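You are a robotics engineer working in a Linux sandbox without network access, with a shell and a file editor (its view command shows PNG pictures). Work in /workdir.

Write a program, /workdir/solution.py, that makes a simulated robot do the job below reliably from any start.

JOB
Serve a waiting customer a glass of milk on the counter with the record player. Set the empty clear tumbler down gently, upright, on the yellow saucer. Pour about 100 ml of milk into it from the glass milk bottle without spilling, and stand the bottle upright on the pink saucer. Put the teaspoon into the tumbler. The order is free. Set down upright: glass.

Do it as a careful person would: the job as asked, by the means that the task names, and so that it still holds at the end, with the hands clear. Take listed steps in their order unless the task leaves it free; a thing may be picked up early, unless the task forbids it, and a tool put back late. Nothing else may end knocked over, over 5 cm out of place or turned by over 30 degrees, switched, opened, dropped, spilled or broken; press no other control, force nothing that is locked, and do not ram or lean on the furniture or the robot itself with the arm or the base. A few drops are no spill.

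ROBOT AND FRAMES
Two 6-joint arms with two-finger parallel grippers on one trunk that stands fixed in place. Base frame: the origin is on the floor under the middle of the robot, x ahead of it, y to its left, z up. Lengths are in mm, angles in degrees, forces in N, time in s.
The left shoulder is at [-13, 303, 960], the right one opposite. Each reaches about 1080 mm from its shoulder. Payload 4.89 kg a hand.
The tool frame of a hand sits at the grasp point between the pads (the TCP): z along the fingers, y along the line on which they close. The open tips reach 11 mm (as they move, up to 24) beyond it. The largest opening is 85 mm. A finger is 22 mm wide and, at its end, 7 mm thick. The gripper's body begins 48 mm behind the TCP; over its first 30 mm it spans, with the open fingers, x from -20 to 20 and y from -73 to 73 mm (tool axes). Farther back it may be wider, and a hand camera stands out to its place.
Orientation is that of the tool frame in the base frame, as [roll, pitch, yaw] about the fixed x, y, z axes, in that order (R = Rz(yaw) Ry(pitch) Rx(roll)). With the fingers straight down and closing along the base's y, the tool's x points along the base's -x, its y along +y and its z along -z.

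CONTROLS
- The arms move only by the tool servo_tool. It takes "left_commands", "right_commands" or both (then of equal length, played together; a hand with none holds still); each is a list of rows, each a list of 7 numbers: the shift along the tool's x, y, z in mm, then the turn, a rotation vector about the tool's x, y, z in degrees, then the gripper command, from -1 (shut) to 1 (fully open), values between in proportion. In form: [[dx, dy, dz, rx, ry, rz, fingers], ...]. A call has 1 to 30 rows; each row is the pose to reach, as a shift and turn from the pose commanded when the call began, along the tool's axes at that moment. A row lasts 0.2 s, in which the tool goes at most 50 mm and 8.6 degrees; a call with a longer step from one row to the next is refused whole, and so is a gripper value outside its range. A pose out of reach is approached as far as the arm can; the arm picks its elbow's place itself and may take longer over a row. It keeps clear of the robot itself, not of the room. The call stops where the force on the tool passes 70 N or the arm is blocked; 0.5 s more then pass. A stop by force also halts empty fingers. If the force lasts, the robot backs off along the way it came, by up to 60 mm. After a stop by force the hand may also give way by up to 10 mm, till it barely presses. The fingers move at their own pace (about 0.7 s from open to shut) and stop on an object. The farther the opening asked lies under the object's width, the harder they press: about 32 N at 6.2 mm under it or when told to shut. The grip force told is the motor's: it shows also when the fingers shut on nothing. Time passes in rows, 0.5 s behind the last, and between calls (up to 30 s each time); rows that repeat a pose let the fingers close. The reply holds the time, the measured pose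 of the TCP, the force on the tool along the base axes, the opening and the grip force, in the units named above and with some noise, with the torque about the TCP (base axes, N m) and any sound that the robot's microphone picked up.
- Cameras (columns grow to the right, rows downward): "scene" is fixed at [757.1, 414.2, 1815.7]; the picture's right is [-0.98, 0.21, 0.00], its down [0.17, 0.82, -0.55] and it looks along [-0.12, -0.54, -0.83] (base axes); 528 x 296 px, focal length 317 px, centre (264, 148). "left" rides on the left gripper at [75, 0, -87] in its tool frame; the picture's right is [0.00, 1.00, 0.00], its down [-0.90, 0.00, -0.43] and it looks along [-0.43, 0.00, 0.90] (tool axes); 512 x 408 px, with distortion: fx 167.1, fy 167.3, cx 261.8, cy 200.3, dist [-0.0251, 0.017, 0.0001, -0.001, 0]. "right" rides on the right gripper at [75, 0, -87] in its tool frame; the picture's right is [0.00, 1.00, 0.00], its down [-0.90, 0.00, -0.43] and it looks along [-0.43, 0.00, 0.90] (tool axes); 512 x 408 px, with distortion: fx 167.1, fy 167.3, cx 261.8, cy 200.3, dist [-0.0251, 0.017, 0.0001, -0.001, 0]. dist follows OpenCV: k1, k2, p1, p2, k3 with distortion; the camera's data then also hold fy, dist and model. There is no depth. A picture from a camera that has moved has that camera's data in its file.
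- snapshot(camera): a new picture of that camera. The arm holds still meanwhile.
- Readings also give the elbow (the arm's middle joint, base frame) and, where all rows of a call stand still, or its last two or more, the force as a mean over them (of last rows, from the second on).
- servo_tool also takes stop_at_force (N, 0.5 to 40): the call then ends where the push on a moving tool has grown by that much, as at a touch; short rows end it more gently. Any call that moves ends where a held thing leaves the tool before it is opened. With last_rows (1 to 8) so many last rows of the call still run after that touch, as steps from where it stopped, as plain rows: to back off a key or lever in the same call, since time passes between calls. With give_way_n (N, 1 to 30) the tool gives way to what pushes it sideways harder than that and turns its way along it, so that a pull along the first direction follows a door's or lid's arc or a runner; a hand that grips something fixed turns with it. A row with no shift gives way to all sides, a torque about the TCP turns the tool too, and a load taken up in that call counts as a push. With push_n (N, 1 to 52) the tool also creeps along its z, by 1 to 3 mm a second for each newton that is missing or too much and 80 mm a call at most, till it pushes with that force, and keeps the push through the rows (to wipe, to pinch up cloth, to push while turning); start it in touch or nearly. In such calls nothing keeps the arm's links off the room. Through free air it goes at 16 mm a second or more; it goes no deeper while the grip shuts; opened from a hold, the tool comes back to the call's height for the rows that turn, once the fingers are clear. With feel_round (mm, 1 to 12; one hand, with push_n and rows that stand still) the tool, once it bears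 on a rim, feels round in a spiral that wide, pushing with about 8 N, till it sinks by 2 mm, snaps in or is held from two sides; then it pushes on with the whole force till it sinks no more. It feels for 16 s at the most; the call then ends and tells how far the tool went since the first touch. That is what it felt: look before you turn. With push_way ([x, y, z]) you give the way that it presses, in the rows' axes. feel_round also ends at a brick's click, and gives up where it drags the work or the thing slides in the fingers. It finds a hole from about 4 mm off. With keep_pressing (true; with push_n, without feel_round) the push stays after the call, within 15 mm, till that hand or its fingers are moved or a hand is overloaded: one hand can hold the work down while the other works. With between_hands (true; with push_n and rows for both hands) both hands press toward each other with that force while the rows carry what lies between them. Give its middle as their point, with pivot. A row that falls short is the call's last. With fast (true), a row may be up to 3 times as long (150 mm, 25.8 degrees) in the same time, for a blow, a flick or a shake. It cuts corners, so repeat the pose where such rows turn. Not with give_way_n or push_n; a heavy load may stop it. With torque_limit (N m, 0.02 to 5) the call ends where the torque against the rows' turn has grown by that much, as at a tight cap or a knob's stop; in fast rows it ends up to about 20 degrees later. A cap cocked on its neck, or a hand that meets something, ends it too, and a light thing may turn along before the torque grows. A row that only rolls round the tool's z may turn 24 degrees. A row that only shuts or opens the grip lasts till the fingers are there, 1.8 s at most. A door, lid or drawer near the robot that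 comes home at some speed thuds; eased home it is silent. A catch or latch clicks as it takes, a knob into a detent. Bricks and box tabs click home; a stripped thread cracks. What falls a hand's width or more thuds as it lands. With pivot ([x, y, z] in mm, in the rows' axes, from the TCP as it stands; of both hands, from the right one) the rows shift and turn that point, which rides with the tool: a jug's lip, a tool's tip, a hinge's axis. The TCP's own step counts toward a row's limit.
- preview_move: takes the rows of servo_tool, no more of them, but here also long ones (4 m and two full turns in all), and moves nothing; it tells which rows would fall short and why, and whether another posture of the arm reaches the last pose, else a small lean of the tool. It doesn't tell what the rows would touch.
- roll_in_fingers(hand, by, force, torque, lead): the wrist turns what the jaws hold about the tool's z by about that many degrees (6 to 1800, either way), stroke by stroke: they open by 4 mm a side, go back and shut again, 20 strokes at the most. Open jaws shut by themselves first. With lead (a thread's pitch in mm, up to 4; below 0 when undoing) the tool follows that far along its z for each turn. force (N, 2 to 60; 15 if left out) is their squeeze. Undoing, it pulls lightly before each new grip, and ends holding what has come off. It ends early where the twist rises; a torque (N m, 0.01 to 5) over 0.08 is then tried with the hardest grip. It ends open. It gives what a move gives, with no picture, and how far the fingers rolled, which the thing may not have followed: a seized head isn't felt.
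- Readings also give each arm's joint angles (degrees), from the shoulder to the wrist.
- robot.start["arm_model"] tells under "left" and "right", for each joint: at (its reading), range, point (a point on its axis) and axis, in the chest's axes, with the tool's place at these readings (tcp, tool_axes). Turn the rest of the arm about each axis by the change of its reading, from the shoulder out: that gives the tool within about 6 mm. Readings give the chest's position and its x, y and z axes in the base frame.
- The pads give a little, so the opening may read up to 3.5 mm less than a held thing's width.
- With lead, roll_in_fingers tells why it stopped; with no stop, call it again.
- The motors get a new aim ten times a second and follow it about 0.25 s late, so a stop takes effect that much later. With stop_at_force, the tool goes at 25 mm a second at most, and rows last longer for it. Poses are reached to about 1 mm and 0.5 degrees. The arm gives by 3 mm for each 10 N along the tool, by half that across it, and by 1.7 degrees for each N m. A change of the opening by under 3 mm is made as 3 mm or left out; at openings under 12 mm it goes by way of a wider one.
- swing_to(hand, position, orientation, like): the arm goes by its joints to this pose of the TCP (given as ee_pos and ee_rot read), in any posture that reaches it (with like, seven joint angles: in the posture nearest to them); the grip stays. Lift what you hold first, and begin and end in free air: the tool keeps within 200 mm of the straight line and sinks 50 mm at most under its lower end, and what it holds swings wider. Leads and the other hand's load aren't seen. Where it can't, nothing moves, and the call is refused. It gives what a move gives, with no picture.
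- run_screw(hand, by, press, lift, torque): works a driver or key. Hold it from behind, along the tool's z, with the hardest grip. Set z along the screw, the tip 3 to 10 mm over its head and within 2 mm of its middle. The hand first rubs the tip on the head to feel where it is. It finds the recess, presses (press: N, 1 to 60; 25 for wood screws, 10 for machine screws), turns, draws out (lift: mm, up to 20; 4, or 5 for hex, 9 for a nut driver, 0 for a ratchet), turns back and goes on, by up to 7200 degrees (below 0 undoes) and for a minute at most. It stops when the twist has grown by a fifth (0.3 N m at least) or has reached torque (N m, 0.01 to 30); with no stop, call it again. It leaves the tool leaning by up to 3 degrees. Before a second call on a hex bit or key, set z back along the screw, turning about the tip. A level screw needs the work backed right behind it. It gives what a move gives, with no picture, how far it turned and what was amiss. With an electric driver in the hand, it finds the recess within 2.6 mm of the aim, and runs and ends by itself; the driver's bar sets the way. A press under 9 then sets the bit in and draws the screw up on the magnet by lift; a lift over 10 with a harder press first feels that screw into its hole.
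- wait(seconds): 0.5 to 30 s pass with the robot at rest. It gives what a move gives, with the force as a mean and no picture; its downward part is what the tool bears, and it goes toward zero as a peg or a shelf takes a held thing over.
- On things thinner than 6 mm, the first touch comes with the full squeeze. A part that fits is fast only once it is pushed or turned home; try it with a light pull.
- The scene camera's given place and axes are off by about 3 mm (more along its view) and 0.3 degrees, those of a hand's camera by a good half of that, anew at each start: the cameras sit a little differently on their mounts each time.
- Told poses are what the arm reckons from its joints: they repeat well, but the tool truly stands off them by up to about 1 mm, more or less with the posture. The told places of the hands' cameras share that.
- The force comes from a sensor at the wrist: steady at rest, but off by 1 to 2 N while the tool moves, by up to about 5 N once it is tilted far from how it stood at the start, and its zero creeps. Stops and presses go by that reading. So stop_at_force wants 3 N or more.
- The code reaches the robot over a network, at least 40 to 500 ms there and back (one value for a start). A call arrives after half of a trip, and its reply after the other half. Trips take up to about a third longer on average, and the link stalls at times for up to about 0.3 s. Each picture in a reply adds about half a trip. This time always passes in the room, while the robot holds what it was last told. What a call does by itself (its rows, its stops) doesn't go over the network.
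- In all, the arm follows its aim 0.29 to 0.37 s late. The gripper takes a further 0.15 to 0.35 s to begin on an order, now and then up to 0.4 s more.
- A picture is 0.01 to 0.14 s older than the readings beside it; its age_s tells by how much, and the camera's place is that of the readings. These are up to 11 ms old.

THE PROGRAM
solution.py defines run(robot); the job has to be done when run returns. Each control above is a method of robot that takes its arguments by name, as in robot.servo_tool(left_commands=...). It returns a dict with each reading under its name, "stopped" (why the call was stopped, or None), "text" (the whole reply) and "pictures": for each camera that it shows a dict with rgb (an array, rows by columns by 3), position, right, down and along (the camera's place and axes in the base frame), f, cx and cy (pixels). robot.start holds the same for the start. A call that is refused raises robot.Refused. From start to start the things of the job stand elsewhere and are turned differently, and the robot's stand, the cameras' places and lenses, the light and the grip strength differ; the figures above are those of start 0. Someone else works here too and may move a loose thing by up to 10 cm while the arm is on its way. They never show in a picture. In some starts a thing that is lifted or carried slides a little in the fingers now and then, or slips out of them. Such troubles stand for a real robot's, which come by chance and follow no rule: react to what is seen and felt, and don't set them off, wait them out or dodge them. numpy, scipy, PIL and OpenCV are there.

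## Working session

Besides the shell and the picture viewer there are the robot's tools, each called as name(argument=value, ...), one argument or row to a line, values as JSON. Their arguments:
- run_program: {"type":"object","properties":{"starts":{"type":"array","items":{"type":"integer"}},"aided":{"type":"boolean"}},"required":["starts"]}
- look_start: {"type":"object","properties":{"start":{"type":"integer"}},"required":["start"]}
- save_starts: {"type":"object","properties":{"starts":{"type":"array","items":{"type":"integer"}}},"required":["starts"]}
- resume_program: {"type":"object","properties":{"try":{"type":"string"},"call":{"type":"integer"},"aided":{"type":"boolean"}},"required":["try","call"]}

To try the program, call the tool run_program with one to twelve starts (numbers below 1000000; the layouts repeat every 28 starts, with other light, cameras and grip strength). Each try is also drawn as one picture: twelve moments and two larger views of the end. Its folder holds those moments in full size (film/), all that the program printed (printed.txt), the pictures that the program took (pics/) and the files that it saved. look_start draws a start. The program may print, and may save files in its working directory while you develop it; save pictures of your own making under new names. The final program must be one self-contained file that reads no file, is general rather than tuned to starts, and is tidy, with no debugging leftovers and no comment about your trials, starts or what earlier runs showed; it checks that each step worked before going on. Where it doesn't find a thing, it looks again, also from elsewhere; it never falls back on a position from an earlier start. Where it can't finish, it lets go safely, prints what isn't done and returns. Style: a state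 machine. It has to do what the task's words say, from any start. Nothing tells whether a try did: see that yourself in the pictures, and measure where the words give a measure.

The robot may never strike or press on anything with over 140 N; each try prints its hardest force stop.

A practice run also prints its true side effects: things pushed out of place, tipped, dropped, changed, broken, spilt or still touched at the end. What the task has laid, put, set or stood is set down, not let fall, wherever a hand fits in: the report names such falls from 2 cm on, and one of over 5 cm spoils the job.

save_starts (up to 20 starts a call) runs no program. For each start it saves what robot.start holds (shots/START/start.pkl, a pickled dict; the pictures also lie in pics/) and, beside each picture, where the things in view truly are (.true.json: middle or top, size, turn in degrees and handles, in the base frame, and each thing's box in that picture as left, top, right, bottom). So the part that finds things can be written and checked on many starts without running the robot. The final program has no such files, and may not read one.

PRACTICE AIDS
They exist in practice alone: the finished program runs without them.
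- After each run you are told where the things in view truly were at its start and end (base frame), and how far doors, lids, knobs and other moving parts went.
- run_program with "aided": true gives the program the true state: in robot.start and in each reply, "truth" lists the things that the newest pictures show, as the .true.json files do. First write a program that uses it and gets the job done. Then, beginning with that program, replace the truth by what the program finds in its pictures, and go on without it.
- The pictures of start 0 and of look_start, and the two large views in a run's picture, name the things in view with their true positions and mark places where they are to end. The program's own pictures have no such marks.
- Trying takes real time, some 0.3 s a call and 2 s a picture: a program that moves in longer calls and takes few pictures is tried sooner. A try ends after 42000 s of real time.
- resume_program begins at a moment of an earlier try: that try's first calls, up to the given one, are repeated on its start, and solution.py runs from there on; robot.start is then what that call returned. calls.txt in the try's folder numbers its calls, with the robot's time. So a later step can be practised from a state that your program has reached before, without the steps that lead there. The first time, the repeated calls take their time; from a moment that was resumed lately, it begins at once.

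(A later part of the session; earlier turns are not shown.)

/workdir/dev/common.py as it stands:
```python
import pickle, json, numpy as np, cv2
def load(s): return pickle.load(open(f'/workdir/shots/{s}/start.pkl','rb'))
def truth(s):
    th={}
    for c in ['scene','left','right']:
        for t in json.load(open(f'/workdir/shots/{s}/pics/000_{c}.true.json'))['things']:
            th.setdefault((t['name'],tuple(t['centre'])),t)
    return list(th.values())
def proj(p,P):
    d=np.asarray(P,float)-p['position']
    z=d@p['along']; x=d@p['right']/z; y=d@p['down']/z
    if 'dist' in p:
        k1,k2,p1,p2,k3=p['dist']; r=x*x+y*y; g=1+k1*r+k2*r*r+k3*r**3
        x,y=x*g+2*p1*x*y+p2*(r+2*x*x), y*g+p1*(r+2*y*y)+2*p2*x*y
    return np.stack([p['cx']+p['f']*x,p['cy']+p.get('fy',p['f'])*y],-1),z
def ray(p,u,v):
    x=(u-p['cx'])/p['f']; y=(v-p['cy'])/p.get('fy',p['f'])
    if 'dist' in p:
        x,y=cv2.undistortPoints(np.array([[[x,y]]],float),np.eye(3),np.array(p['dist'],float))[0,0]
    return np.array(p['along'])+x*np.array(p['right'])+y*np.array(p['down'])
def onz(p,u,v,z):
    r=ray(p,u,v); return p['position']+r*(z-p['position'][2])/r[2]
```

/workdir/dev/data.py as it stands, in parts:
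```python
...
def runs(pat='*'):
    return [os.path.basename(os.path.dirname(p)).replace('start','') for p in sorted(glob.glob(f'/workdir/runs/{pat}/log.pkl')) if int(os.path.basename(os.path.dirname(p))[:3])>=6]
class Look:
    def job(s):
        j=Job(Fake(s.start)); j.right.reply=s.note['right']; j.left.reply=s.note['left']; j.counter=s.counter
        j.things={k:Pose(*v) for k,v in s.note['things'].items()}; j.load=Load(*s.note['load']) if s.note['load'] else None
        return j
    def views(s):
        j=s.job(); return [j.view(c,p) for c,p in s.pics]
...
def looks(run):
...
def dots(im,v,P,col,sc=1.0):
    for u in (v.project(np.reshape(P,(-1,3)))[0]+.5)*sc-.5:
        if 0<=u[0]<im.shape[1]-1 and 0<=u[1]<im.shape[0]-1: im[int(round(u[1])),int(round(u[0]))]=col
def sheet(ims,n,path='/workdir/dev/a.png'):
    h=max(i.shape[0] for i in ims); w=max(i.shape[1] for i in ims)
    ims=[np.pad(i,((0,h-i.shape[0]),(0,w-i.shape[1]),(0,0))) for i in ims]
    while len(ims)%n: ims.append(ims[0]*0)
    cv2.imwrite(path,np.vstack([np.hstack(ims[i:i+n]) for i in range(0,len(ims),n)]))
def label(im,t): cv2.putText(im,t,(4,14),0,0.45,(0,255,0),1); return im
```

```bash
cd /workdir/dev; cat src/30_plan.py
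```

```text
# ---------------------------------------------------------------- planning

Grasp = namedtuple("Grasp", "pose posture opening standoff")
Load = namedtuple("Load", "name p R")    # a held thing's own frame, in the tool frame
WANTED_ROOM = 22.0                       # routes keep this much room where they can
LEAST_ROOM = 4.0
SPOON_OPENING = 28.0


def body_of(name):
    """Balls around a thing that can be carried, in its own frame."""
    if name == "spoon":
        return np.vstack([chain([0, 0, 15], [0, 0, 32], 15, 2), chain([0, 0, 55], [0, 0, 132], 8, 7)])
    (_, foot), (height, lip) = PROFILES[name][0], PROFILES[name][-1]
    heights = np.arange(foot, height - lip + 10, 18)
    core = np.column_stack([0 * heights, 0 * heights, heights, radius_of(name, heights)])
    edges = np.vstack([ring(foot - 5, 10) + 6 * UP, ring(lip - 5, 10) + (height - 6) * UP])
    return np.vstack([core, np.column_stack([edges, np.full(len(edges), 6.0)])])


def posts_of(name, thing):
    """Upright cylinders around a thing where it stands or lies."""
    if name == "spoon":
        return [[*(thing.p + s * thing.R[:, 2])[:2], 20, TOP, TOP + 15] for s in (18, 52, 86, 120)]
    x, y, z = thing.p
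    if name in SAUCERS:
        return [[x, y, SAUCER_RADIUS, TOP, TOP + SAUCER_HEIGHT]]
    if name == "glass":
        return [[x, y, 36, z, z + GLASS_HEIGHT]]
    return [[x, y, 40, z, z + 128], [x, y, 35, z, z + 150], [x, y, 28, z, z + BOTTLE_HEIGHT]]


def holding(name, thing, pose):
    return Load(name, pose.R.T @ (thing.p - pose.p), pose.R.T @ thing.R)


def tool_for(load, thing):
    """The tool pose that puts the held thing at a given pose."""
    R = thing.R @ load.R.T
    return Pose(thing.p - R @ load.p, R)


def thing_at(load, pose):
    return Pose(pose.p + pose.R @ load.p, pose.R @ load.R)


class Space:
    """The room that one arm has, with a given opening and load, among the furniture and things."""

    def __init__(self, counter, things, hand, posture, opening, load=None):
        self.counter, self.things, self.hand, self.posture = counter, things, hand, posture
        self.opening, self.load = opening, load
        self.tool = hand_balls(opening)
        if load:
            self.tool = np.vstack([self.tool, carry(body_of(load.name), load.p, load.R)])
        posts = [post for name, thing in things.items() for post in posts_of(name, thing)]
        self.posts = np.array(posts + [[0, 0, 0, 0, 0]], float)

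    def without(self, *names, load=None):
        """The same space with some things, which are about to be touched, left out."""
        things = {name: thing for name, thing in self.things.items() if name not in names}
        return Space(self.counter, things, self.hand, self.posture, self.opening, load)

    def room(self, poses):
        """The least gap at each pose; far below zero where the arm doesn't reach."""
        p, R = np.array([pose.p for pose in poses]), np.array([pose.R for pose in poses])
        _, reached, arm = solve_arm(self.hand, p, R, self.posture)
        room = np.full(len(poses), -1e3)
        if reached.any():
            balls = np.concatenate([arm[reached], carry(self.tool, p[reached], R[reached])], -2)
            room[reached] = np.minimum(self.counter.gaps(balls), post_gaps(balls, self.posts)).min(-1)
        return room

    def least(self, *stops):
        """The least gap on straight ways through some poses."""
        return self.room([stops[0]] + along(stops, 15, 5)).min()

    def inward(self, pose):
        return unit((SHOULDER[self.hand] - pose.p) * [1, 1, 0])

    def route(self, start, goal):
        """The stops of a short way with enough room, without the start; None if there is none."""
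        start_room, goal_room = self.room([start, goal])
        if goal_room < LEAST_ROOM - 2:
            return None

        def slack(a, b):
            poses = between(a, b, 15, 5)
            places = np.array([pose.p for pose in poses])
            needed = np.minimum(start_room + 0.1 * np.linalg.norm(places - start.p, axis=1),
                                goal_room + 0.1 * np.linalg.norm(places - goal.p, axis=1))
            return (self.room(poses) - np.minimum(needed - 2, WANTED_ROOM)).min()

        def exits(pose):
            ways = [UP * 0] + [self.inward(pose) * d for d in (60, 150, 280)]
            ways += [-unit(pose.R[:, 2] * [1, 1, 0] + 1e-6) * d for d in (70, 150)]
            stops = [shifted(pose, way + UP * h) for way in ways for h in (0, 50, 110, 180)]
            return [(stop, slack(pose, stop) if i else 0.0) for i, stop in enumerate(stops)]

        def length(option):
            stops = [start, option[0][0], option[1][0], goal]
            return sum(np.linalg.norm(b.p - a.p) for a, b in zip(stops, stops[1:]))

        if slack(start, goal) >= 0:
            return [goal]
        best_slack, best = -0.6 * WANTED_ROOM, None
        arrivals = exits(goal)
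        for (a, leaving), (b, arriving) in sorted(((a, b) for a in exits(start) for b in arrivals), key=length):
            if min(leaving, arriving) > best_slack:
                spare = min(leaving, arriving, slack(a, b))
                if spare > best_slack and self.least(start, a, b, goal) > min(start_room, LEAST_ROOM) - 2:
                    best_slack, best = spare, [a, b, goal]
                if best_slack >= 0:
                    break
        return best


def ranked(options):
    """Of (room, cost, option) triples the options with enough room, the best first."""
    usable = [(min(room, WANTED_ROOM) - cost, i, option)
              for i, (room, cost, option) in enumerate(options) if room >= LEAST_ROOM]
    return [option for _, _, option in sorted(usable, reverse=True)]


def yaws_toward(point, spread=60):
    """Tool yaws for reaching a point with the right arm, each with a cost for how awkward it is."""
    straight = bearing(point - SHOULDER["right"])
    return [(straight + off, abs(off + 8) / 12) for off in np.arange(-spread, spread + 1, 5)]


def lifted(pose, by=28.0):
    """The pose raised, and drawn in a little so that a stretched arm can follow."""
    return shifted(pose, by * (UP + 0.3 * unit((SHOULDER["right"] - pose.p) * [1, 1, 0])))


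def grasps_on(name, counter, things, posture, opening, standoff, choices, least=LEAST_ROOM):
    """Ranked grasps on a standing thing; choices are (pitch, height, short of the axis, cost)."""
    space = Space(counter, things, "right", posture, opening).without(name)
    foot, options = things[name].p, []
    for yaw, awkward in yaws_toward(foot):
        for pitch, height, short, cost in choices:
            R = aim(yaw, pitch, 0 if posture == WRIST_UNDER else 180)
            pose = Pose(foot + height * UP - short * heading(yaw), R)
            room = space.least(backed(pose, standoff), pose, lifted(pose))
            if room >= least:
                options.append((room, awkward + cost, Grasp(pose, posture, opening, standoff)))
    return ranked(options)


def glass_grasps(counter, things, least=LEAST_ROOM):
    choices = [(pitch, 71, 0, abs(pitch - 50) / 10) for pitch in (35, 43, 50, 60, 72)]
    return grasps_on("glass", counter, things, WRIST_UNDER, FULL_OPENING, 80, choices, least)


def body_grasps(counter, things, least=LEAST_ROOM):
    """Level grasps round the bottle's body, fit for pouring."""
    choices = [(10, 88, 3, 0), (0, 88, 2, 1), (0, 100, 2, 2), (10, 100, 3, 1), (18, 102, 4, 3)]
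    return grasps_on("bottle", counter, things, WRIST_OVER, FULL_OPENING, 70, choices, least)


def neck_grasps(counter, things):
    """Grasps by the neck, which reach farther and over other things, fit only for carrying."""
    choices = [(pitch, 164, short, abs(pitch - 35) / 10 + short / 2)
               for pitch in (15, 25, 35, 45) for short in (-2, 4, 9)]
    return (grasps_on("bottle", counter, things, WRIST_UNDER, 74.0, 60, choices, WANTED_ROOM / 2)
            or grasps_on("bottle", counter, things, WRIST_UNDER, 61.0, 60, choices))


def spoon_grasps(counter, things):
    """Ranked grasps from above near the handle's end, with the bowl on the camera's side."""
    space = Space(counter, things, "right", WRIST_UNDER, SPOON_OPENING).without("spoon")
    spoon, options = things["spoon"], []
    for from_end in (26, 20, 32):
        place = at(spoon.p + (SPOON_LENGTH - from_end) * spoon.R[:, 2], TOP + finger_tips(SPOON_OPENING))
        for twist in (0, -5, 5, -10, 10, -15, 15):
            pose = Pose(place, aim(bearing(spoon.R[:, 2]) + twist, 90))
            room = space.least(backed(pose, 80), backed(pose, 12))
            options.append((room, abs(twist) / 2 + abs(from_end - 26) / 2,
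                            Grasp(pose, WRIST_UNDER, SPOON_OPENING, 80)))
    return ranked(options)


def set_downs(space, pose, foot, support):
    """Ranked tool poses that stand the load upright with its foot at a point on a support."""
    load, options = space.load, []
    held = thing_at(load, pose)
    upright = Rotation.align_vectors([UP], [held.R[:, 2]])[0].as_matrix() @ held.R
    facing = bearing((upright @ load.R.T)[:, 2])
    empty = Space(space.counter, space.things, "right", space.posture, FULL_OPENING)
    for yaw, awkward in yaws_toward(foot):
        goal = tool_for(load, Pose(foot, turn(UP, yaw - facing) @ upright))
        room = min(empty.least(backed(goal, 80), goal),
                   space.without(support, load=load).least(shifted(goal, 30 * UP), shifted(goal, 45 * UP)))
        options.append((room, awkward, goal))
    return ranked(options)


Pour = namedtuple("Pour", "yaw side")    # the way the fingers point; +1 tips to their left, -1 right
POUR_TILTS = np.arange(0, 101, 5.0)


def pour_pose(load, glass, pour, tilt):
    """The tool pose with the bottle tilted, its lip over the glass and its neck clear of the rim."""
    way = heading(pour.yaw + 90 * pour.side)
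    forward = unit(load.R[2] * [1, 1, 0])
    upright = turn(UP, pour.yaw - bearing(forward))
    R = turn(np.cross(UP, way), tilt) @ upright
    lip = BOTTLE_HEIGHT * UP + radius_of("bottle", BOTTLE_HEIGHT) * (upright.T @ way)
    short = np.interp(tilt, [0, 35, 60], [70, 30, -6])
    above = np.interp(tilt, [0, 35, 60, 70, 80, 90], [130, 100, 46, 32, 22, 15])
    return tool_for(load, Pose(glass.p + (GLASS_HEIGHT + above) * UP - short * way - R @ lip, R))


def pours(space, glass):
    """Ranked ways to tip the held bottle over the glass."""
    others, arm_only = space.without("glass", load=space.load), space.without()
    options = []
    for yaw, awkward in yaws_toward(glass.p):
        for side in (1, -1):
            poses = [pour_pose(space.load, glass, Pour(yaw, side), tilt) for tilt in POUR_TILTS]
            room = min(others.room(poses).min(), arm_only.room(poses).min())
            options.append((room, awkward + (side < 0), Pour(yaw, side)))
    return ranked(options)


def level_viewpoints(space, glass, pour):
    """Ranked poses with the bottle upright, from which the camera sees the glass beside it."""
    upright, options = pour_pose(space.load, glass, pour, 0), []
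    for back in (100, 130, 70):
        for aside in (80, 60, 40):
            for rise in (-10, 10, 40, 70):
                pose = shifted(upright, rise * UP - back * heading(pour.yaw)
                               - aside * heading(pour.yaw + 90 * pour.side))
                options.append((space.least(pose, upright), (rise + abs(back - 100) - aside) / 8, pose))
    return ranked(options)


def spoon_insertions(space, glass):
    """Ranked tool poses that stand the held spoon, leaning, on the bottom of the glass."""
    options = []
    empty = Space(space.counter, space.things, "right", space.posture, 30.0)
    for yaw, awkward in yaws_toward(glass.p):
        for lean in (20, 25, 30):
            R = aim(yaw, lean)
            tip = glass.p + GLASS_FLOOR * UP - 0.6 * lean * heading(yaw)
            goal = Pose(tip - R @ space.load.p, R)
            room = empty.least(backed(goal, 60), goal, shifted(goal, 110 * UP))
            options.append((room + 6, awkward + abs(lean - 22) / 3, goal))
    return ranked(options)


def spoon_viewpoints(space, goal):
    """Ranked poses short of an insertion, from which the camera sees the whole glass."""
    forward, over = unit(goal.R[:, 2] * [1, 1, 0]), shifted(goal, 115 * UP)
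    poses = [(shifted(goal, rise * UP - back * forward), (rise + abs(back - 110)) / 8)
             for back in (110, 85, 140) for rise in (40, 70, 100)]
    return ranked([(space.least(pose, Pose(at(pose.p, over.p[2]), goal.R), over), cost, pose)
                   for pose, cost in poses])


def free_air(counter, posture):
    """A pose well clear of the furniture, where the right wrist may change its posture."""
    yaw = bearing(counter.to_base([415, 0, 0]) - SHOULDER["right"])
    R = aim(yaw - 20, 40) if posture == WRIST_UNDER else aim(yaw - 20, 15, 180)
    wrist = SHOULDER["right"] + 370 * heading(yaw - 8) + (350 if posture == WRIST_UNDER else 290) * UP
    return Pose(wrist + TOOL * R[:, 2], R)


def survey_poses(counter):
    """Poses above all loose things from which the right camera sees the free part of the counter."""
    return [Pose(counter.to_base([x, y, z]), aim(counter.yaw + yaw, pitch))
            for x, y, z, yaw, pitch in [(60, -400, 1190, 10, 68), (265, -330, 1160, 12, 55),
                                        (255, -150, 1160, -5, 55), (70, -90, 1190, 15, 68)]]


def unwound(pose):
    """The upright hand at the same place, turned to the middle of the wrist's range."""
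    roll = solve_arm("right", *pose, WRIST_UNDER)[0][5]
    return Pose(pose.p, turn(UP, roll) @ pose.R)
```

```bash
cd /workdir/dev; cat src/40_drive.py; cat src/50_job.py
```

```text
# ---------------------------------------------------------------- driving the robot

class Setback(Exception):
    """A step didn't work as planned; the message says how."""


class Hand:
    """One arm with its gripper and its latest readings."""

    def __init__(self, robot, name):
        self.robot, self.name, self.reply = robot, name, robot.start
        self.command = 1.0

    def reading(self, key):
        return self.reply[f"{self.name}_{key}"]

    @property
    def pose(self):
        return Pose(np.array(self.reading("ee_pos"), float),
                    Rotation.from_euler("xyz", self.reading("ee_rot"), degrees=True).as_matrix())

    @property
    def posture(self):
        return WRIST_UNDER if self.reading("joint angles")[5] > 0 else WRIST_OVER

    @property
    def opening(self):
        return float(self.reading("grip_width"))

    def balls(self, own_camera=False):
        """Balls around the whole arm; its own camera doesn't hide anything from itself."""
        tool = hand_balls(self.opening)[:-2 if own_camera else None]
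        return np.vstack([carry(tool, *self.pose), solve_arm(self.name, *self.pose, self.posture)[2]])

    def play(self, poses, origin=None, **options):
        """One call through poses that count from origin; returns why it stopped, if it did."""
        origin = origin or self.pose
        rows = [[*(origin.R.T @ (p - origin.p)).tolist(),
                 *Rotation.from_matrix(origin.R.T @ R).as_rotvec(degrees=True).tolist(), self.command]
                for p, R in poses]
        self.reply = self.robot.servo_tool(**{f"{self.name}_commands": rows}, **options)
        return self.reply["stopped"]

    def move(self, *stops, step=36.0, swing=7.0):
        """Go straight from stop to stop."""
        poses = along([self.pose, *stops], step, swing)
        for first in range(0, len(poses), 29):
            stopped = self.play(poses[first:first + 29] + [poses[first:first + 29][-1]])
            if stopped:
                raise Setback(f"a move was stopped: {stopped}")
        if np.linalg.norm(self.pose.p - stops[-1].p) > 8:
            raise Setback("the arm fell short of its aim")

    def feel_toward(self, goal, force, step=2.0):
        """Go slowly toward a pose; tells whether something was touched on the way."""
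        poses = between(self.pose, goal, step, 2.0)
        return any(self.play(poses[first:first + 30], stop_at_force=force)
                   for first in range(0, len(poses), 30))

    def set_opening(self, width):
        self.command = float(np.clip(2 * width / FULL_OPENING - 1, -1, 1))
        self.play([self.pose])

    def swing(self, goal, posture):
        joints = solve_arm(self.name, *goal, posture)[0]
        self.reply = self.robot.swing_to(
            hand=self.name, position=goal.p.tolist(), like=np.insert(joints, 2, 0).tolist(),
            orientation=Rotation.from_matrix(goal.R).as_euler("xyz", degrees=True).tolist())
        if self.reply["stopped"] or self.posture != posture:
            raise Setback("the wrist didn't change its posture")

    def weigh(self, seconds):
        """The mean downward force on the resting tool."""
        self.reply = self.robot.wait(seconds=seconds)
        return -float(self.reading("mean force")[2])


# ---------------------------------------------------------------- the job

WANTED_ML, TOLERANCE_ML = 100.0, 7.0
POUR_STEP_ML, NEWTONS_PER_ML = 25.0, 0.0101
GRIP_WIDTHS = {"glass": (64, 75), "bottle": (73, 83), "neck": (44, 62), "spoon": (1.0, 18)}
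PARKING = Pose(np.array([400.0, 390.0, 1270.0]), aim(-45, 50))
MOST_SETBACKS = 10


class Job:
    """The state machine. Each state is a method that returns the next state, or None at the end."""

    def __init__(self, robot):
        self.robot = robot
        self.right, self.left = Hand(robot, "right"), Hand(robot, "left")
        self.counter = None
        self.things = {}             # what stands or lies on the counter, by name
        self.load = None             # what the right hand holds
        self.grip = None             # by what it holds it: a key of GRIP_WIDTHS
        self.milk = 0.0              # ml in the glass
        self.in_bottle = 520.0       # ml that the bottle holds at the most
        self.spoon_in = False
        self.setbacks = 0

    def run(self):
        state = self.find_room
        while state:
            try:
                state = state()
            except (Setback, self.robot.Refused) as setback:
                print(f"{state.__name__}: {setback}")
                self.setbacks += 1
                state = (None if state == self.give_up
                         else self.recover if self.setbacks < MOST_SETBACKS else self.give_up)
        left_over = self.not_done()
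        print("Not done: " + "; ".join(left_over) if left_over else f"Served, with {self.milk:.0f} ml of milk.")

    # ------------------------------------------------------------ what is known

    def stands_on(self, name, saucer):
        return (name in self.things and saucer in self.things
                and apart(self.things[name].p, self.things[saucer].p) < 16)

    def poured(self):
        return self.milk > WANTED_ML - TOLERANCE_ML

    def not_done(self):
        steps = [(self.stands_on("glass", "yellow saucer"), "the tumbler isn't on the yellow saucer"),
                 (self.poured(), f"only {self.milk:.0f} ml of milk are poured"),
                 (self.stands_on("bottle", "pink saucer"), "the bottle isn't on the pink saucer"),
                 (self.spoon_in, "the teaspoon isn't in the tumbler")]
        return [text for done, text in steps if not done]

    def space(self):
        return Space(self.counter, self.things, "right", self.right.posture, self.right.opening, self.load)

    # ------------------------------------------------------------ looking

    def view(self, camera, picture):
        blockers = [hand.balls(own_camera=hand.name == camera) for hand in (self.right, self.left)]
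        if self.counter:
            blockers.append(self.counter.blockers())
        return View(picture, np.vstack(blockers))

    def look(self, *cameras):
        return [self.view(camera, self.robot.snapshot(camera=camera)["pictures"][camera])
                for camera in cameras]

    def locate(self, name, views, near=None):
        raise NotImplementedError

    def find_again(self, name, views):
        """Update a thing's place from new pictures; returns how far it was off."""
        before = self.things[name]
        found = self.locate(name, views, before)
        if found is None:
            raise Setback(f"the {name} isn't where it was")
        self.things[name] = found
        return max(apart(found.p, before.p), apart(*(t.p + SPOON_LENGTH * t.R[:, 2] for t in (found, before))))

    # ------------------------------------------------------------ moving

    def travel(self, goal):
        route = self.space().route(self.right.pose, goal)
        if route is None:
            raise Setback("there is no free way")
        self.right.move(*route, step=30.0 if self.load else 42.0)
        self.check_grip()

    def first_reachable(self, options, pose_of=lambda option: option):
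        space = self.space()
        for option in options[:8]:
            if space.route(self.right.pose, pose_of(option)):
                return option
        raise Setback("there is no room for the hand")

    def take_posture(self, posture):
        if self.right.posture != posture:
            self.travel(free_air(self.counter, self.right.posture))
            self.right.swing(free_air(self.counter, posture), posture)

    def check_grip(self):
        if self.load:
            least, most = GRIP_WIDTHS[self.grip]
            if not least < self.right.opening < most:
                raise Setback(f"the {self.load.name} isn't in the hand")

    def check_load(self, views):
        """See how the load sits in the fingers now; returns how far it has slid."""
        self.check_grip()
        before, self.load = self.load, self.locate_load(views[0])
        return float(np.linalg.norm(self.load.p - before.p))

    def line_up(self, name, plan):
        """Bring the open hand before a thing and look at it; returns the grasp that fits what is seen."""
        for _ in range(4):
            grasps = plan(self.counter, self.things)
            if not grasps:
                raise Setback(f"there is no room to grasp the {name}")
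            self.take_posture(grasps[0].posture)
            self.right.set_opening(grasps[0].opening)
            if name == "spoon":
                self.hover(grasps[0].pose)
                grasp = grasps[0]
            else:
                grasp = self.first_reachable(grasps, lambda g: backed(g.pose, g.standoff))
            self.travel(backed(grasp.pose, grasp.standoff))
            relation = holding(name, self.things[name], grasp.pose)
            for _ in range(3):
                off = self.find_again(name, self.look("right"))
                if off > 12:
                    break
                grasp = grasp._replace(pose=tool_for(relation, self.things[name]))
                if off < 1.5:
                    return grasp
                self.right.move(backed(grasp.pose, grasp.standoff))
        raise Setback(f"the {name} doesn't stay in one place")

    def hover(self, pose):
        """Go high over a place with the fingers down, and turn the wrist there."""
        high = Pose(at(pose.p, TOP + 225), pose.R)
        self.travel(unwound(high))
        self.right.move(high)

    def grasp_and_lift(self, name, grip):
        self.right.set_opening(0)
        self.load, self.grip = holding(name, self.things.pop(name), self.right.pose), grip
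        self.check_grip()
        self.right.move(lifted(self.right.pose), step=8.0)
        self.check_load(self.look("right"))

    def lower_until_touch(self, lowest, force):
        """Lower the hand until it is stopped twice at one height; tells whether it was."""
        for attempt in range(4):
            height = self.right.pose.p[2]
            if not self.right.feel_toward(lowest, force, step=1.6):
                return False
            self.check_grip()
            if attempt and height - self.right.pose.p[2] < 1.2:
                return True
        return False

    def put_down(self, goal):
        """Stand the load where the tool pose goal would, let go and draw back."""
        if not self.lower_until_touch(shifted(goal, -12 * UP), 4.0):
            raise Setback(f"the {self.load.name} found nothing to stand on")
        name, foot = self.load.name, thing_at(self.load, goal).p
        self.right.set_opening(FULL_OPENING if self.grip != "neck" else 74.0)
        self.things[name], self.load = standing(foot, foot[2]), None
        self.right.move(backed(self.right.pose, 75), step=15.0)
        self.find_again(name, self.look("right"))

    def put_on(self, saucer):
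        for _ in range(4):
            foot = at(self.things[saucer].p, TOP + SEATS[self.load.name])
            goal = self.first_reachable(set_downs(self.space(), self.right.pose, foot, saucer),
                                        lambda pose: shifted(pose, 42 * UP))
            self.travel(shifted(goal, 42 * UP))
            views = self.look("right", "left", "scene")
            if max(self.check_load(views), self.find_again(saucer, views)) < 3:
                return self.put_down(goal)
        raise Setback(f"the {saucer} doesn't stay in one place")

    def tip(self, pour, wanted=None):
        """Tip the bottle in steps, and right it again once the wanted ml have run out.

        While it is unknown at which tilt the milk starts, the tipping ends when a steady flow
        is felt. The force reading jumps with each move, so the flow is felt between moves.
        """
        hand, glass = self.right, self.things["glass"]

        def pose(tilt):
            return pour_pose(self.load, glass, pour, tilt)

        tilt = tilt_keeping(self.in_bottle)
        hand.move(*[pose(t) for t in np.linspace(0, tilt - 3, 17)], step=25.0, swing=6.0)
        self.check_load(self.look("right"))
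        hand.move(pose(tilt), swing=1.0)
        rest, felt = max(0.0, self.in_bottle - wanted) if wanted else 0.0, 0.0
        while self.in_bottle > rest and (wanted or felt < 10):
            self.in_bottle = max(rest, self.in_bottle - POUR_STEP_ML)
            before, tilt = tilt, tilt_keeping(self.in_bottle)
            if hand.play([pose((before + tilt) / 2), pose(tilt)], origin=pose(before)):
                raise Setback("the bottle was stopped while pouring")
            weights = [hand.weigh(0.7) / NEWTONS_PER_ML for _ in range(3)]
            felt = max(0.0, felt + weights[0] - weights[-1] - 2.5)
            if felt > 2: print("tip", round(tilt, 1), round(self.in_bottle), np.round(weights), round(felt, 1))
        hand.weigh(2.0)
        hand.move(pose(tilt - 6), pose(tilt - 12), swing=6.0)
        hand.weigh(1.5)
        hand.move(*[pose(t) for t in np.linspace(tilt - 12, 0, 17)], step=25.0, swing=6.0)
        self.check_grip()

    # ------------------------------------------------------------ states

    def find_room(self):
        views = [self.view(camera, picture) for camera, picture in self.robot.start["pictures"].items()]
        self.counter = self.locate("counter", views)
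        if self.counter is None:
            raise Setback("the counter isn't found")
        self.left.move(PARKING)
        return self.survey

    def survey(self):
        self.take_posture(WRIST_UNDER)
        self.right.set_opening(FULL_OPENING)
        views = []
        for pose in survey_poses(self.counter):
            self.travel(pose)
            views += self.look("right")
        views += self.look("left", "scene")
        self.things = {}
        for name in (*SAUCERS, "bottle", "glass") + (() if self.spoon_in else ("spoon",)):
            found = self.locate(name, views)
            if found is None:
                raise Setback(f"the {name} isn't found")
            self.things[name] = found
        return self.choose

    def choose(self):
        if not self.stands_on("glass", "yellow saucer"):
            bottle_in_way = (not self.stands_on("bottle", "pink saucer")
                             and not glass_grasps(self.counter, self.things, WANTED_ROOM / 2))
            return self.take_bottle if bottle_in_way else self.take_glass
        if not (self.poured() and self.stands_on("bottle", "pink saucer")):
            return self.take_bottle
        return self.finish if self.spoon_in else self.take_spoon

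    def take_glass(self):
        grasp = self.line_up("glass", glass_grasps)
        self.right.move(grasp.pose, step=14.0)
        self.grasp_and_lift("glass", "glass")
        return self.place_glass

    def place_glass(self):
        self.put_on("yellow saucer")
        return self.choose

    def take_bottle(self):
        on_saucer = self.stands_on("bottle", "pink saucer")
        to_pour = self.stands_on("glass", "yellow saucer") and not self.poured()
        by_body = to_pour and (on_saucer or body_grasps(self.counter, self.things, WANTED_ROOM / 2))
        grasp = self.line_up("bottle", body_grasps if by_body else neck_grasps)
        self.right.move(grasp.pose, step=10.0)
        self.grasp_and_lift("bottle", "bottle" if by_body else "neck")
        return self.pour if by_body else self.place_bottle

    def pour(self):
        for _ in range(4):
            space, glass = self.space(), self.things["glass"]
            plans = [(pour, poses[0]) for pour in pours(space, glass)[:8]
                     for poses in [level_viewpoints(space, glass, pour)] if poses]
            pour, viewpoint = self.first_reachable(plans, lambda plan: plan[1])
            self.travel(viewpoint)
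            views = self.look("right")
            if max(self.check_load(views), self.find_again("glass", views[:1])) < 10:
                break
        else:
            raise Setback("the glass doesn't stay in one place")
        while not self.poured() and self.in_bottle > 0:
            wanted = WANTED_ML - self.milk if self.milk > 15 else None
            self.tip(pour, wanted)
            self.right.move(viewpoint, step=25.0)
            self.milk = self.measure(views[0], self.look("right")[0], self.milk + (wanted or 60))
        return self.place_bottle

    def place_bottle(self):
        self.put_on("pink saucer")
        return self.choose

    def take_spoon(self):
        grasp = self.line_up("spoon", spoon_grasps)
        self.right.move(backed(grasp.pose, 18), step=14.0)
        if not self.right.feel_toward(backed(grasp.pose, -6), 4.0):
            raise Setback("the fingers didn't reach the counter")
        self.grasp_and_lift("spoon", "spoon")
        return self.place_spoon

    def place_spoon(self):
        high = Pose(at(self.right.pose.p, TOP + 225), self.right.pose.R)
        self.right.move(high, unwound(high), step=30.0)
        self.check_grip()
        space, before = self.space(), self.things["glass"]
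        plans = [(goal, poses[0]) for goal in spoon_insertions(space, before)[:8]
                 for poses in [spoon_viewpoints(space, goal)] if poses]
        goal, viewpoint = self.first_reachable(plans, lambda plan: plan[1])
        self.travel(viewpoint)
        self.find_again("glass", self.look("right"))
        goal = shifted(goal, self.things["glass"].p - before.p)
        over = shifted(goal, 115 * UP)
        self.right.move(Pose(at(viewpoint.p, over.p[2]), goal.R), over, step=25.0)
        self.check_grip()
        print("spoon touch", self.right.feel_toward(shifted(goal, -6 * UP), 3.0, step=4.0), self.right.pose.p - goal.p)
        self.look("right")
        self.right.set_opening(30.0)
        self.load, self.spoon_in = None, True
        self.right.move(backed(self.right.pose, 70), step=14.0)
        self.look("right", "left")
        return self.choose

    def recover(self):
        return None

    def give_up(self):
        return None

    def finish(self):
        self.travel(free_air(self.counter, self.right.posture))
        return None


def run(robot):
    Job(robot).run()
```

```bash
cd /workdir/dev; cat logwrap.py aid.py data.py multi.py; ls /workdir /workdir/tries 2>/dev/null | head -80
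```

```text
# ======== development wrapper
import pickle,inspect
class Logged:
    def __init__(s,robot):
        s._r=robot; s.start=robot.start; s.Refused=robot.Refused; s.log=[('start',{},robot.start)]; s.job=None; s.last={}; s.rel=None
    def __getattr__(s,n):
        f=getattr(s._r,n)
        def g(**kw):
            r=f(**kw); s.log.append((n,kw,r)); s.watch(r); return r
        return g
    def watch(s,r):
        if 'right_ee_pos' not in r: return
        st=[f.function for f in inspect.stack()[2:8] if f.function not in('g','play','move','run','<genexpr>','<listcomp>')]
        snd=[l for l in r['text'].split('\n') if 'sound' in l or 'hear' in l]
        if snd: print('  SOUND',len(s.log)-1,snd,st)
        if 'truth' not in r: return
        held=s.job.load.name if s.job and s.job.load else None
        if not held: s.rel=None
        for t in r['truth']:
            nm={'glass':'glass','milk bottle':'bottle','teaspoon':'spoon','saucer':'saucer'}.get(t['name'])
            if not nm: continue
            c=np.array(t['centre'],float)
            if nm=='saucer': nm+=str(min([k[6:] for k in s.last if k[:6]=='saucer' and np.linalg.norm(s.last[k]-c)<110] or [len([k for k in s.last if k[:6]=='saucer'])],key=lambda k:np.linalg.norm(s.last.get('saucer%s'%k,c)-c)))
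            if nm==held:
                R=Rotation.from_euler('xyz',r['right_ee_rot'],degrees=True).as_matrix(); q=R.T@(c-r['right_ee_pos'])
                th=thing_at(s.job.load,Pose(np.array(r['right_ee_pos']),R)); dt=t['tilt']-np.degrees(np.arccos(np.clip(th.R[2,2],-1,1))) if nm!='spoon' else 0
                if s.rel is None or np.linalg.norm(q-s.rel[0])>2.5 or abs(dt-s.rel[1])>2.5: print('  INHAND',len(s.log)-1,r['clock'],nm,q.round(1),round(dt,1),r['right_grip_width'],st); s.rel=(q,dt)
            elif nm in s.last and np.linalg.norm(s.last[nm]-c)>3: print('  MOVED',len(s.log)-1,r['clock'],nm,s.last[nm],c,t['tilt'],r['right_ee_pos'],st)
            s.last[nm]=c
    def note(s,tag,data=None): s.log.append(('note',{'tag':tag},data))
    def save(s): pickle.dump(s.log,open('log.pkl','wb'))

OFF={2:(50,0),3:(0,-50),4:(50,0),6:(0,50),11:(0,50),12:(50,-50),16:(0,-50),19:(50,0),21:(0,-50),22:(0,-50),23:(0,50),24:(0,-50),26:(50,-50),27:(50,0)}
class Aided(Job):
    def look(s,*cams):
        s.robot.note('look',dict(state=[f.function for f in __import__('inspect').stack()[1:6]],things={k:tuple(v) for k,v in s.things.items()},load=tuple(s.load) if s.load else None,right=s.right.reply,left=s.left.reply))
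        return Job.look(s,*cams)
    def locate(s,name,views,near=None):
        if name=='counter':
            c=find_counter(views) or find_counter(views[1:]) or find_counter(views[:1])
            if abs(c.yaw)>20: o=turn(UP,-45)@[560,370,0]; return Counter(o[0],o[1],-45)
            return Counter(560+50*round((c.origin[0]-560)/50),70+50*round((c.origin[1]-70)/50),0)
        for n,k,r in s.robot.log[::-1]:
            if n in ('snapshot','start'):
                th=[t for t in r['truth'] if t['name']=={'glass':'glass','bottle':'milk bottle','spoon':'teaspoon'}.get(name,'saucer')]
                if name in SAUCERS:
                    if near is not None: th=[t for t in th if apart(t['centre'],near.p)<110]; th.sort(key=lambda t:apart(t['centre'],near.p))
                    elif len(th)<2: continue
                    else: th.sort(key=lambda t:s.counter.to_own(t['centre'])[1]*(1 if name[0]=='y' else -1))
                if th:
                    t=th[0]
                    if t.get('tilt',0)>15: print('TILTED',t); return None
                    return lying(t['centre'],t['yaw']+180) if name=='spoon' else standing(t['centre'],t['foot_top_z'][0])
    def locate_load(s,view):
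        r=[r for n,k,r in s.robot.log if n=='snapshot'][-1]; nm=s.load.name
        t=[t for t in r['truth'] if t['name']=={'glass':'glass','bottle':'milk bottle','spoon':'teaspoon'}[nm]]
        if not t: return s.load
        h={'glass':45,'bottle':87.5,'spoon':70}[nm]; th=thing_at(s.load,s.right.pose); d=s.right.pose.R.T@(t[0]['centre']-th.p-h*th.R[:,2])
        return s.load._replace(p=s.load.p+d*[1,0,1]) if np.linalg.norm(d)>3 and nm!='spoon' else s.load
    def measure(s,a,b,guess): print('guess',guess); return guess
def run(robot):
    robot=Logged(robot)
    robot.job=Aided(robot)
    try: robot.job.run()
    finally: robot.save()
import pickle,glob,os,re,sys,time
for f in sorted(glob.glob('/workdir/dev/src/*.py')): exec(open(f).read())
OFF={2:(50,0),3:(0,-50),4:(50,0),6:(0,50),11:(0,50),12:(50,-50),16:(0,-50),19:(50,0),21:(0,-50),22:(0,-50),23:(0,50),24:(0,-50),26:(50,-50),27:(50,0)}
def true_counter(s):
    s%=28
    if s==20: o=turn(UP,-45)@[560,370,0]; return Counter(o[0],o[1],-45)
    a=OFF.get(s,(0,0)); return Counter(560+a[0],70+a[1],0)
class Fake:
    Refused=RuntimeError
    def __init__(s,st): s.start=st
NAMES={'glass':'glass','milk bottle':'bottle','teaspoon':'spoon'}
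def runs(pat='*'):
    return [os.path.basename(os.path.dirname(p)).replace('start','') for p in sorted(glob.glob(f'/workdir/runs/{pat}/log.pkl')) if int(os.path.basename(os.path.dirname(p))[:3])>=6]
class Look:
    def job(s):
        j=Job(Fake(s.start)); j.right.reply=s.note['right']; j.left.reply=s.note['left']; j.counter=s.counter
        j.things={k:Pose(*v) for k,v in s.note['things'].items()}; j.load=Load(*s.note['load']) if s.note['load'] else None
        return j
    def views(s):
        j=s.job(); return [j.view(c,p) for c,p in s.pics]
    def pose(s,n):
        t=s.truth.get(n)
        if t is None: return None
        return lying(t['centre'],t['yaw']+180) if n=='spoon' else standing(t['centre'],t['foot_top_z'][0])
def looks(run):
    log=pickle.load(open(f'/workdir/runs/{run.replace("_","_start")}/log.pkl','rb')); s=int(run.split('_')[1]); c=true_counter(s); out=[]; tr={}
    sau=[]
    for i,(n,k,r) in enumerate(log):
        if n=='note':
            if k['tag']!='look': continue
            L=Look(); L.run=run; L.i=i+1; L.note=r; L.state=[x for x in r['state'] if x not in('run','look','<module>')]; L.pics=[]; L.counter=c; L.start=log[0][2]; L.truth=tr; out.append(L); continue
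        for t in r.get('truth',[]):
            if t['name'] in NAMES: tr={**tr,NAMES[t['name']]:t}
            if t['name']=='saucer':
                near=[x for x in SAUCERS if x in tr and apart(tr[x]['centre'],t['centre'])<110]; near.sort(key=lambda x:apart(tr[x]['centre'],t['centre']))
                tr={**tr,(near[0] if near else 'pink saucer' if c.to_own(t['centre'])[1]>-50 else 'yellow saucer'):t}
        if n=='snapshot' and out: out[-1].pics.append((k['camera'],r['pictures'][k['camera']])); out[-1].truth=tr
    return out
def survey(run):
    ls=looks(run); o=[]
    for l in ls:
        if l.state[0]!='survey': break
        o.append(l)
    return [v for l in o for v in l.views()],o[-1]
def vis(v,sc=1.0):
    im=np.clip(v.rgb[:,:,::-1]*(160/np.percentile(v.rgb,80)),0,255).astype(np.uint8)
    return cv2.resize(im,None,fx=sc,fy=sc,interpolation=cv2.INTER_CUBIC)
def dots(im,v,P,col,sc=1.0):
    for u in (v.project(np.reshape(P,(-1,3)))[0]+.5)*sc-.5:
        if 0<=u[0]<im.shape[1]-1 and 0<=u[1]<im.shape[0]-1: im[int(round(u[1])),int(round(u[0]))]=col
def sheet(ims,n,path='/workdir/dev/a.png'):
    h=max(i.shape[0] for i in ims); w=max(i.shape[1] for i in ims)
    ims=[np.pad(i,((0,h-i.shape[0]),(0,w-i.shape[1]),(0,0))) for i in ims]
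    while len(ims)%n: ims.append(ims[0]*0)
    cv2.imwrite(path,np.vstack([np.hstack(ims[i:i+n]) for i in range(0,len(ims),n)]))
def label(im,t): cv2.putText(im,t,(4,14),0,0.45,(0,255,0),1); return im
import sys,pickle,cv2,numpy as np,glob
# multi.py ncols scale run:idx[,idx] ...
n=int(sys.argv[1]); sc=float(sys.argv[2]); ims=[]
for a in sys.argv[3:]:
    run,idx=a.split(':'); log=pickle.load(open(f'/workdir/runs/{run.replace("_","_start")}/log.pkl','rb'))
    for i in map(int,idx.split(',')):
        nme,kw,r=log[i]; p=r['pictures'][kw['camera']]['rgb'][:,:512,::-1]
        im=np.zeros((408,512,3),np.uint8); im[:p.shape[0],:p.shape[1]]=np.clip(p*(130/np.percentile(p,80))*1.25,0,255)
        im=cv2.resize(im,None,fx=sc,fy=sc,interpolation=cv2.INTER_AREA if sc<1 else cv2.INTER_CUBIC)
        cv2.putText(im,f'{run} {i}',(5,15),0,0.5,(0,255,0),1); ims.append(im)
while len(ims)%n: ims.append(ims[0]*0)
cv2.imwrite('/workdir/dev/a.png',np.vstack([np.hstack(ims[i:i+n]) for i in range(0,len(ims),n)]))
/workdir:
__pycache__
dev
pics
runs
shots
solution.py
start0
```

```bash
cd /workdir/dev; ls ../runs; cat t_survey.py t_near.py t5.py snaps.py; python3 snaps.py 008_3; ls ../runs/008_start3 ../runs/008_start3/film; cat ../runs/008_start3/printed.txt
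```

```text
003_start0
004_start0
005_start0
006_start0
007_start0
007_start1
007_start2
008_start14
008_start2
008_start20
008_start22
008_start3
008_start4
008_start5
008_start8
from data import *
np.set_printoptions(precision=1,suppress=True,linewidth=200)
for run in (sys.argv[1:] or runs()):
    views,l=survey(run); c=l.counter; th={}; o=[run.ljust(7)]; t=time.time()
    for name in (*SAUCERS,'bottle','glass'):
        p,s=find_round(name,views,c,th); th[name]=p; tr=l.pose(name)
        q,s2=find_round(name,views,c,{**th,('glass' if name=='bottle' else 'bottle'):tr},None) if name not in SAUCERS else (0,0)
        o.append('%s %s %.2f/%.2f'%(name[0],(p.p-tr.p)[:2],s,s2))
    p,s=find_spoon(views,c); tr=l.pose('spoon')
    o.append('s %s %.0f %.2f'%((p.p-tr.p)[:2],(bearing(p.R[:,2])-bearing(tr.R[:,2])+180)%360-180,s))
    print(*o,'%.1fs'%(time.time()-t),sep=' | ',flush=True)
from data import *
np.set_printoptions(precision=1,suppress=True,linewidth=200)
def cases(l):
    s=l.state
    if s[0]=='line_up': return [s[1][5:]]
    if s[0]=='put_on': return ['yellow saucer' if l.note['load'][0]=='glass' else 'pink saucer']
    if s[0]=='put_down': return [s[2][6:]]
    if s[0] in('pour','place_spoon'): return ['glass']
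    return []
for run in (sys.argv[1:] or runs()):
    for l in looks(run):
        for name in cases(l):
            j=l.job(); views=l.views(); tr=l.pose(name); t=time.time()
            if l.state[0]!='put_on': views=views[:1]
            near=j.things[name].p
            if name=='spoon': p,s=find_spoon(views,l.counter,near+70*j.things[name].R[:,2]); s2=(bearing(p.R[:,2])-bearing(tr.R[:,2])+180)%360-180
            else:
                p,s=find_round(name,views,l.counter,j.things,near)
                s2=find_round(name,views,l.counter,{**j.things,('glass' if name=='bottle' else 'bottle'):tr},near)[1] if name not in SAUCERS else 0
            R=j.right.pose.R; f=np.cross(R[:,1],UP); f*=np.sign(f@(tr.p-views[0].eye)); d=p.p-tr.p
            print(run.ljust(7),'%3d'%l.i,l.state[0].ljust(11),name.ljust(13),'lat %5.1f far %5.1f  %.2f / %.2f'%(d@R[:,1],d@unit(f),s,s2),'%.1fs'%(time.time()-t),flush=True)
from data import *
import common
ims=[]; 
for s in range(40):
    st=common.load(s); p=st['pictures']['right']
    R=Rotation.from_euler('xyz',st['right_ee_rot'],degrees=True).as_matrix()
    if s<4: print(st['right_grip_width'],(R.T@(np.array(p['position'])-st['right_ee_pos'])).round(1),(np.array([p['right'],p['down'],p['along']])@R).round(3).tolist(),p['f'],p['cx'],p['cy'])
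    g=np.log(p['rgb'].astype(np.float32).mean(2)+8); ims.append(g-np.percentile(g,15))
a=np.median(ims,0)
out=[cv2.cvtColor(cv2.resize(np.clip((x[200:]+0.4)*130,0,255).astype(np.uint8),None,fx=1.5,fy=1.5,interpolation=cv2.INTER_CUBIC),cv2.COLOR_GRAY2BGR) for x in [a]+ims[:7]]
sheet(out,2)
import sys,pickle
for run in sys.argv[1:]:
    log=pickle.load(open(f'/workdir/runs/{run.replace("_","_start")}/log.pkl','rb')); o=[]
    for i,(n,k,r) in enumerate(log):
        if n=='note': st=[s for s in r['state'] if s not in('run','look')]
        if n=='snapshot': o.append(f"{i}{k['camera'][0]}:{'/'.join(st[:2])}")
    print(run,' '.join(o))
008_3 5r:survey/<module> 8r:survey/<module> 11r:survey/<module> 14r:survey/<module> 16l:survey/<module> 17s:survey/<module> 21r:line_up/take_glass 26r:grasp_and_lift/take_glass 29r:put_on/place_glass 30l:put_on/place_glass 31s:put_on/place_glass 37r:put_down/put_on 43r:line_up/take_bottle 48r:grasp_and_lift/take_bottle 51r:pour/<module> 54r:tip/pour 114r:pour/<module> 117r:tip/pour 133r:pour/<module> 136r:put_on/place_bottle 137l:put_on/place_bottle 138s:put_on/place_bottle 144r:put_down/put_on 152r:line_up/take_spoon 158r:grasp_and_lift/take_spoon 162r:place_spoon/<module> 166r:place_spoon/<module> 170r:place_spoon/<module> 171l:place_spoon/<module>
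../runs/008_start3:
calls.txt
film.png
log.pkl
printed.txt
solution.py
  INHAND 24 28.7 glass [15.8  0.2 19.9] -0.1 70.7 ['grasp_and_lift', 'take_glass']
  INHAND 46 65.9 bottle [-0.9 -0.1  1.7] -0.1 79.2 ['grasp_and_lift', 'take_bottle']
tip 80.7 220 [456. 449. 449.] 6.9
tip 82.1 195 [424. 415. 414.] 14.3
guess 60.0
tip 83.5 170 [353. 348. 343.] 8.4
tip 84.4 155 [313. 312. 308.] 10.8
guess 100.0
  INHAND 156 255.2 spoon [44.4 -0.5 16.9] 0 9.2 ['grasp_and_lift', 'take_spoon']
spoon touch True [ 0.53781107 -0.61751825  1.09861526]
  INHAND 167 276.8 spoon [50.   0.2 22.5] 0 29.5 ['set_opening', 'place_spoon', '<module>']
Served, with 100 ml of milk.ls: cannot access '../runs/008_start3/film': No such file or directory
```

```bash
cd /workdir/dev; python3 multi.py 4 0.95 008_3:21,26,29,37,43,48,51,54,114,117,133,136
```

```text
(no output)
```

View /workdir/dev/a.png

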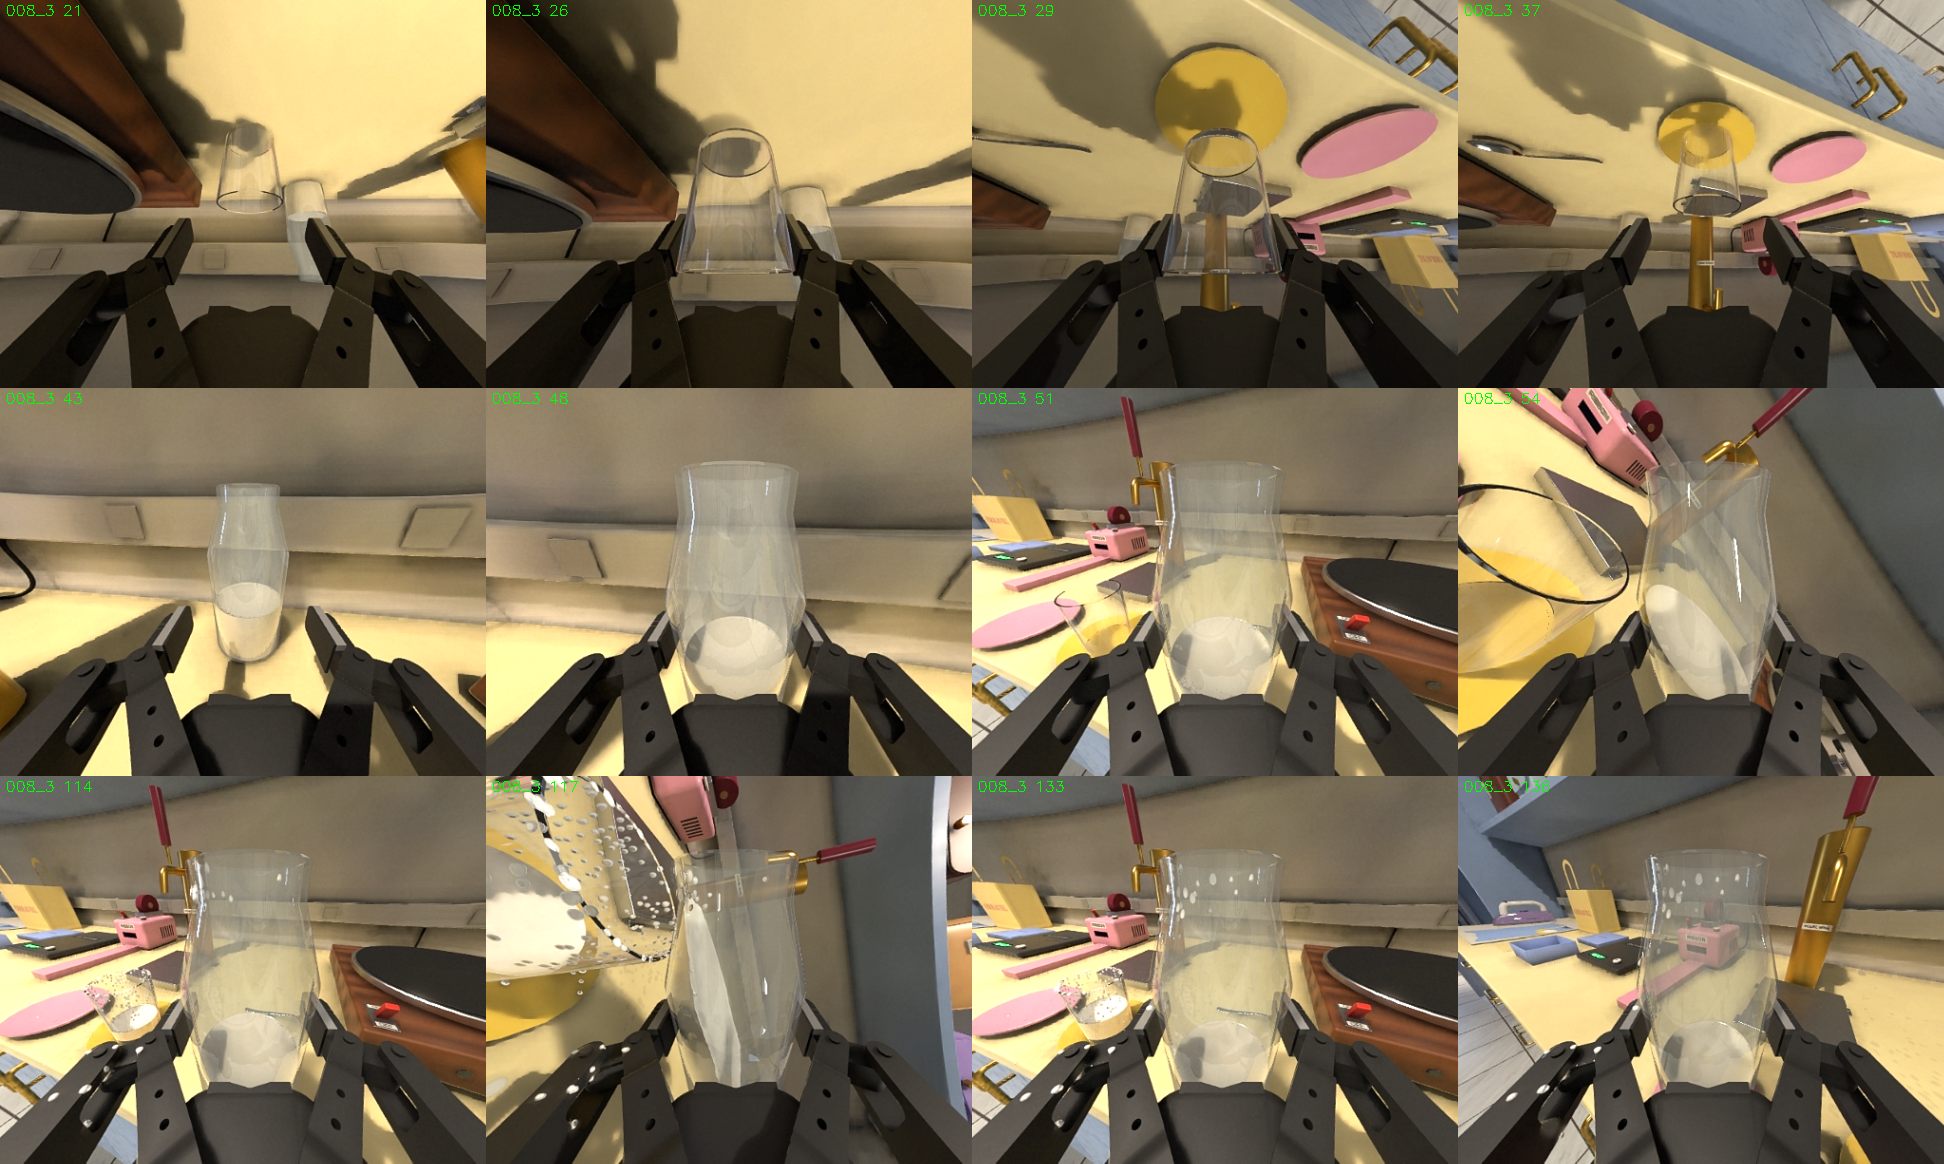

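```bash
cd /workdir/dev; export OMP_NUM_THREADS=1 OPENBLAS_NUM_THREADS=1; cat > t6.py <<'E'
from data import *
ims=[]
E=[[(11,49.5,-20),(11,49.5,11)],[(11,49.5,11),(11,42.5,11)],[(11,42.5,11),(-11,42.5,11)],[(-11,42.5,11),(-11,42.5,-25)]]
for run in runs()[:12:2]:
    ls=[l for l in looks(run) if l.state[0]=='survey'][:4]
    vs=[l.views()[0] for l in ls]; v=vs[-1]; P=ls[-1].job().right.pose
    g=np.mean([np.log(x.rgb.mean(2)+10) for x in vs],0); sc=4
    im=cv2.cvtColor(cv2.resize(np.clip((g-2.8)*110,0,255).astype(np.uint8),None,fx=sc,fy=sc,interpolation=cv2.INTER_CUBIC),cv2.COLOR_GRAY2BGR)
    for a,b in E:
        for s in(1,-1): dots(im,v,P.p+(np.linspace(a,b,40)*[1,s,1])@P.R.T,(0,0,255),sc)
    dots(im,v,P.p+np.linspace((15,-20,-48),(15,20,-48),50)@P.R.T,(0,0,255),sc)
    ims.append(label(im[210*sc:340*sc,150*sc:375*sc].copy(),run+' %.1f'%ls[-1].job().right.opening))
sheet(ims,2)
E
python3 t6.py
```

```text
(no output)
```

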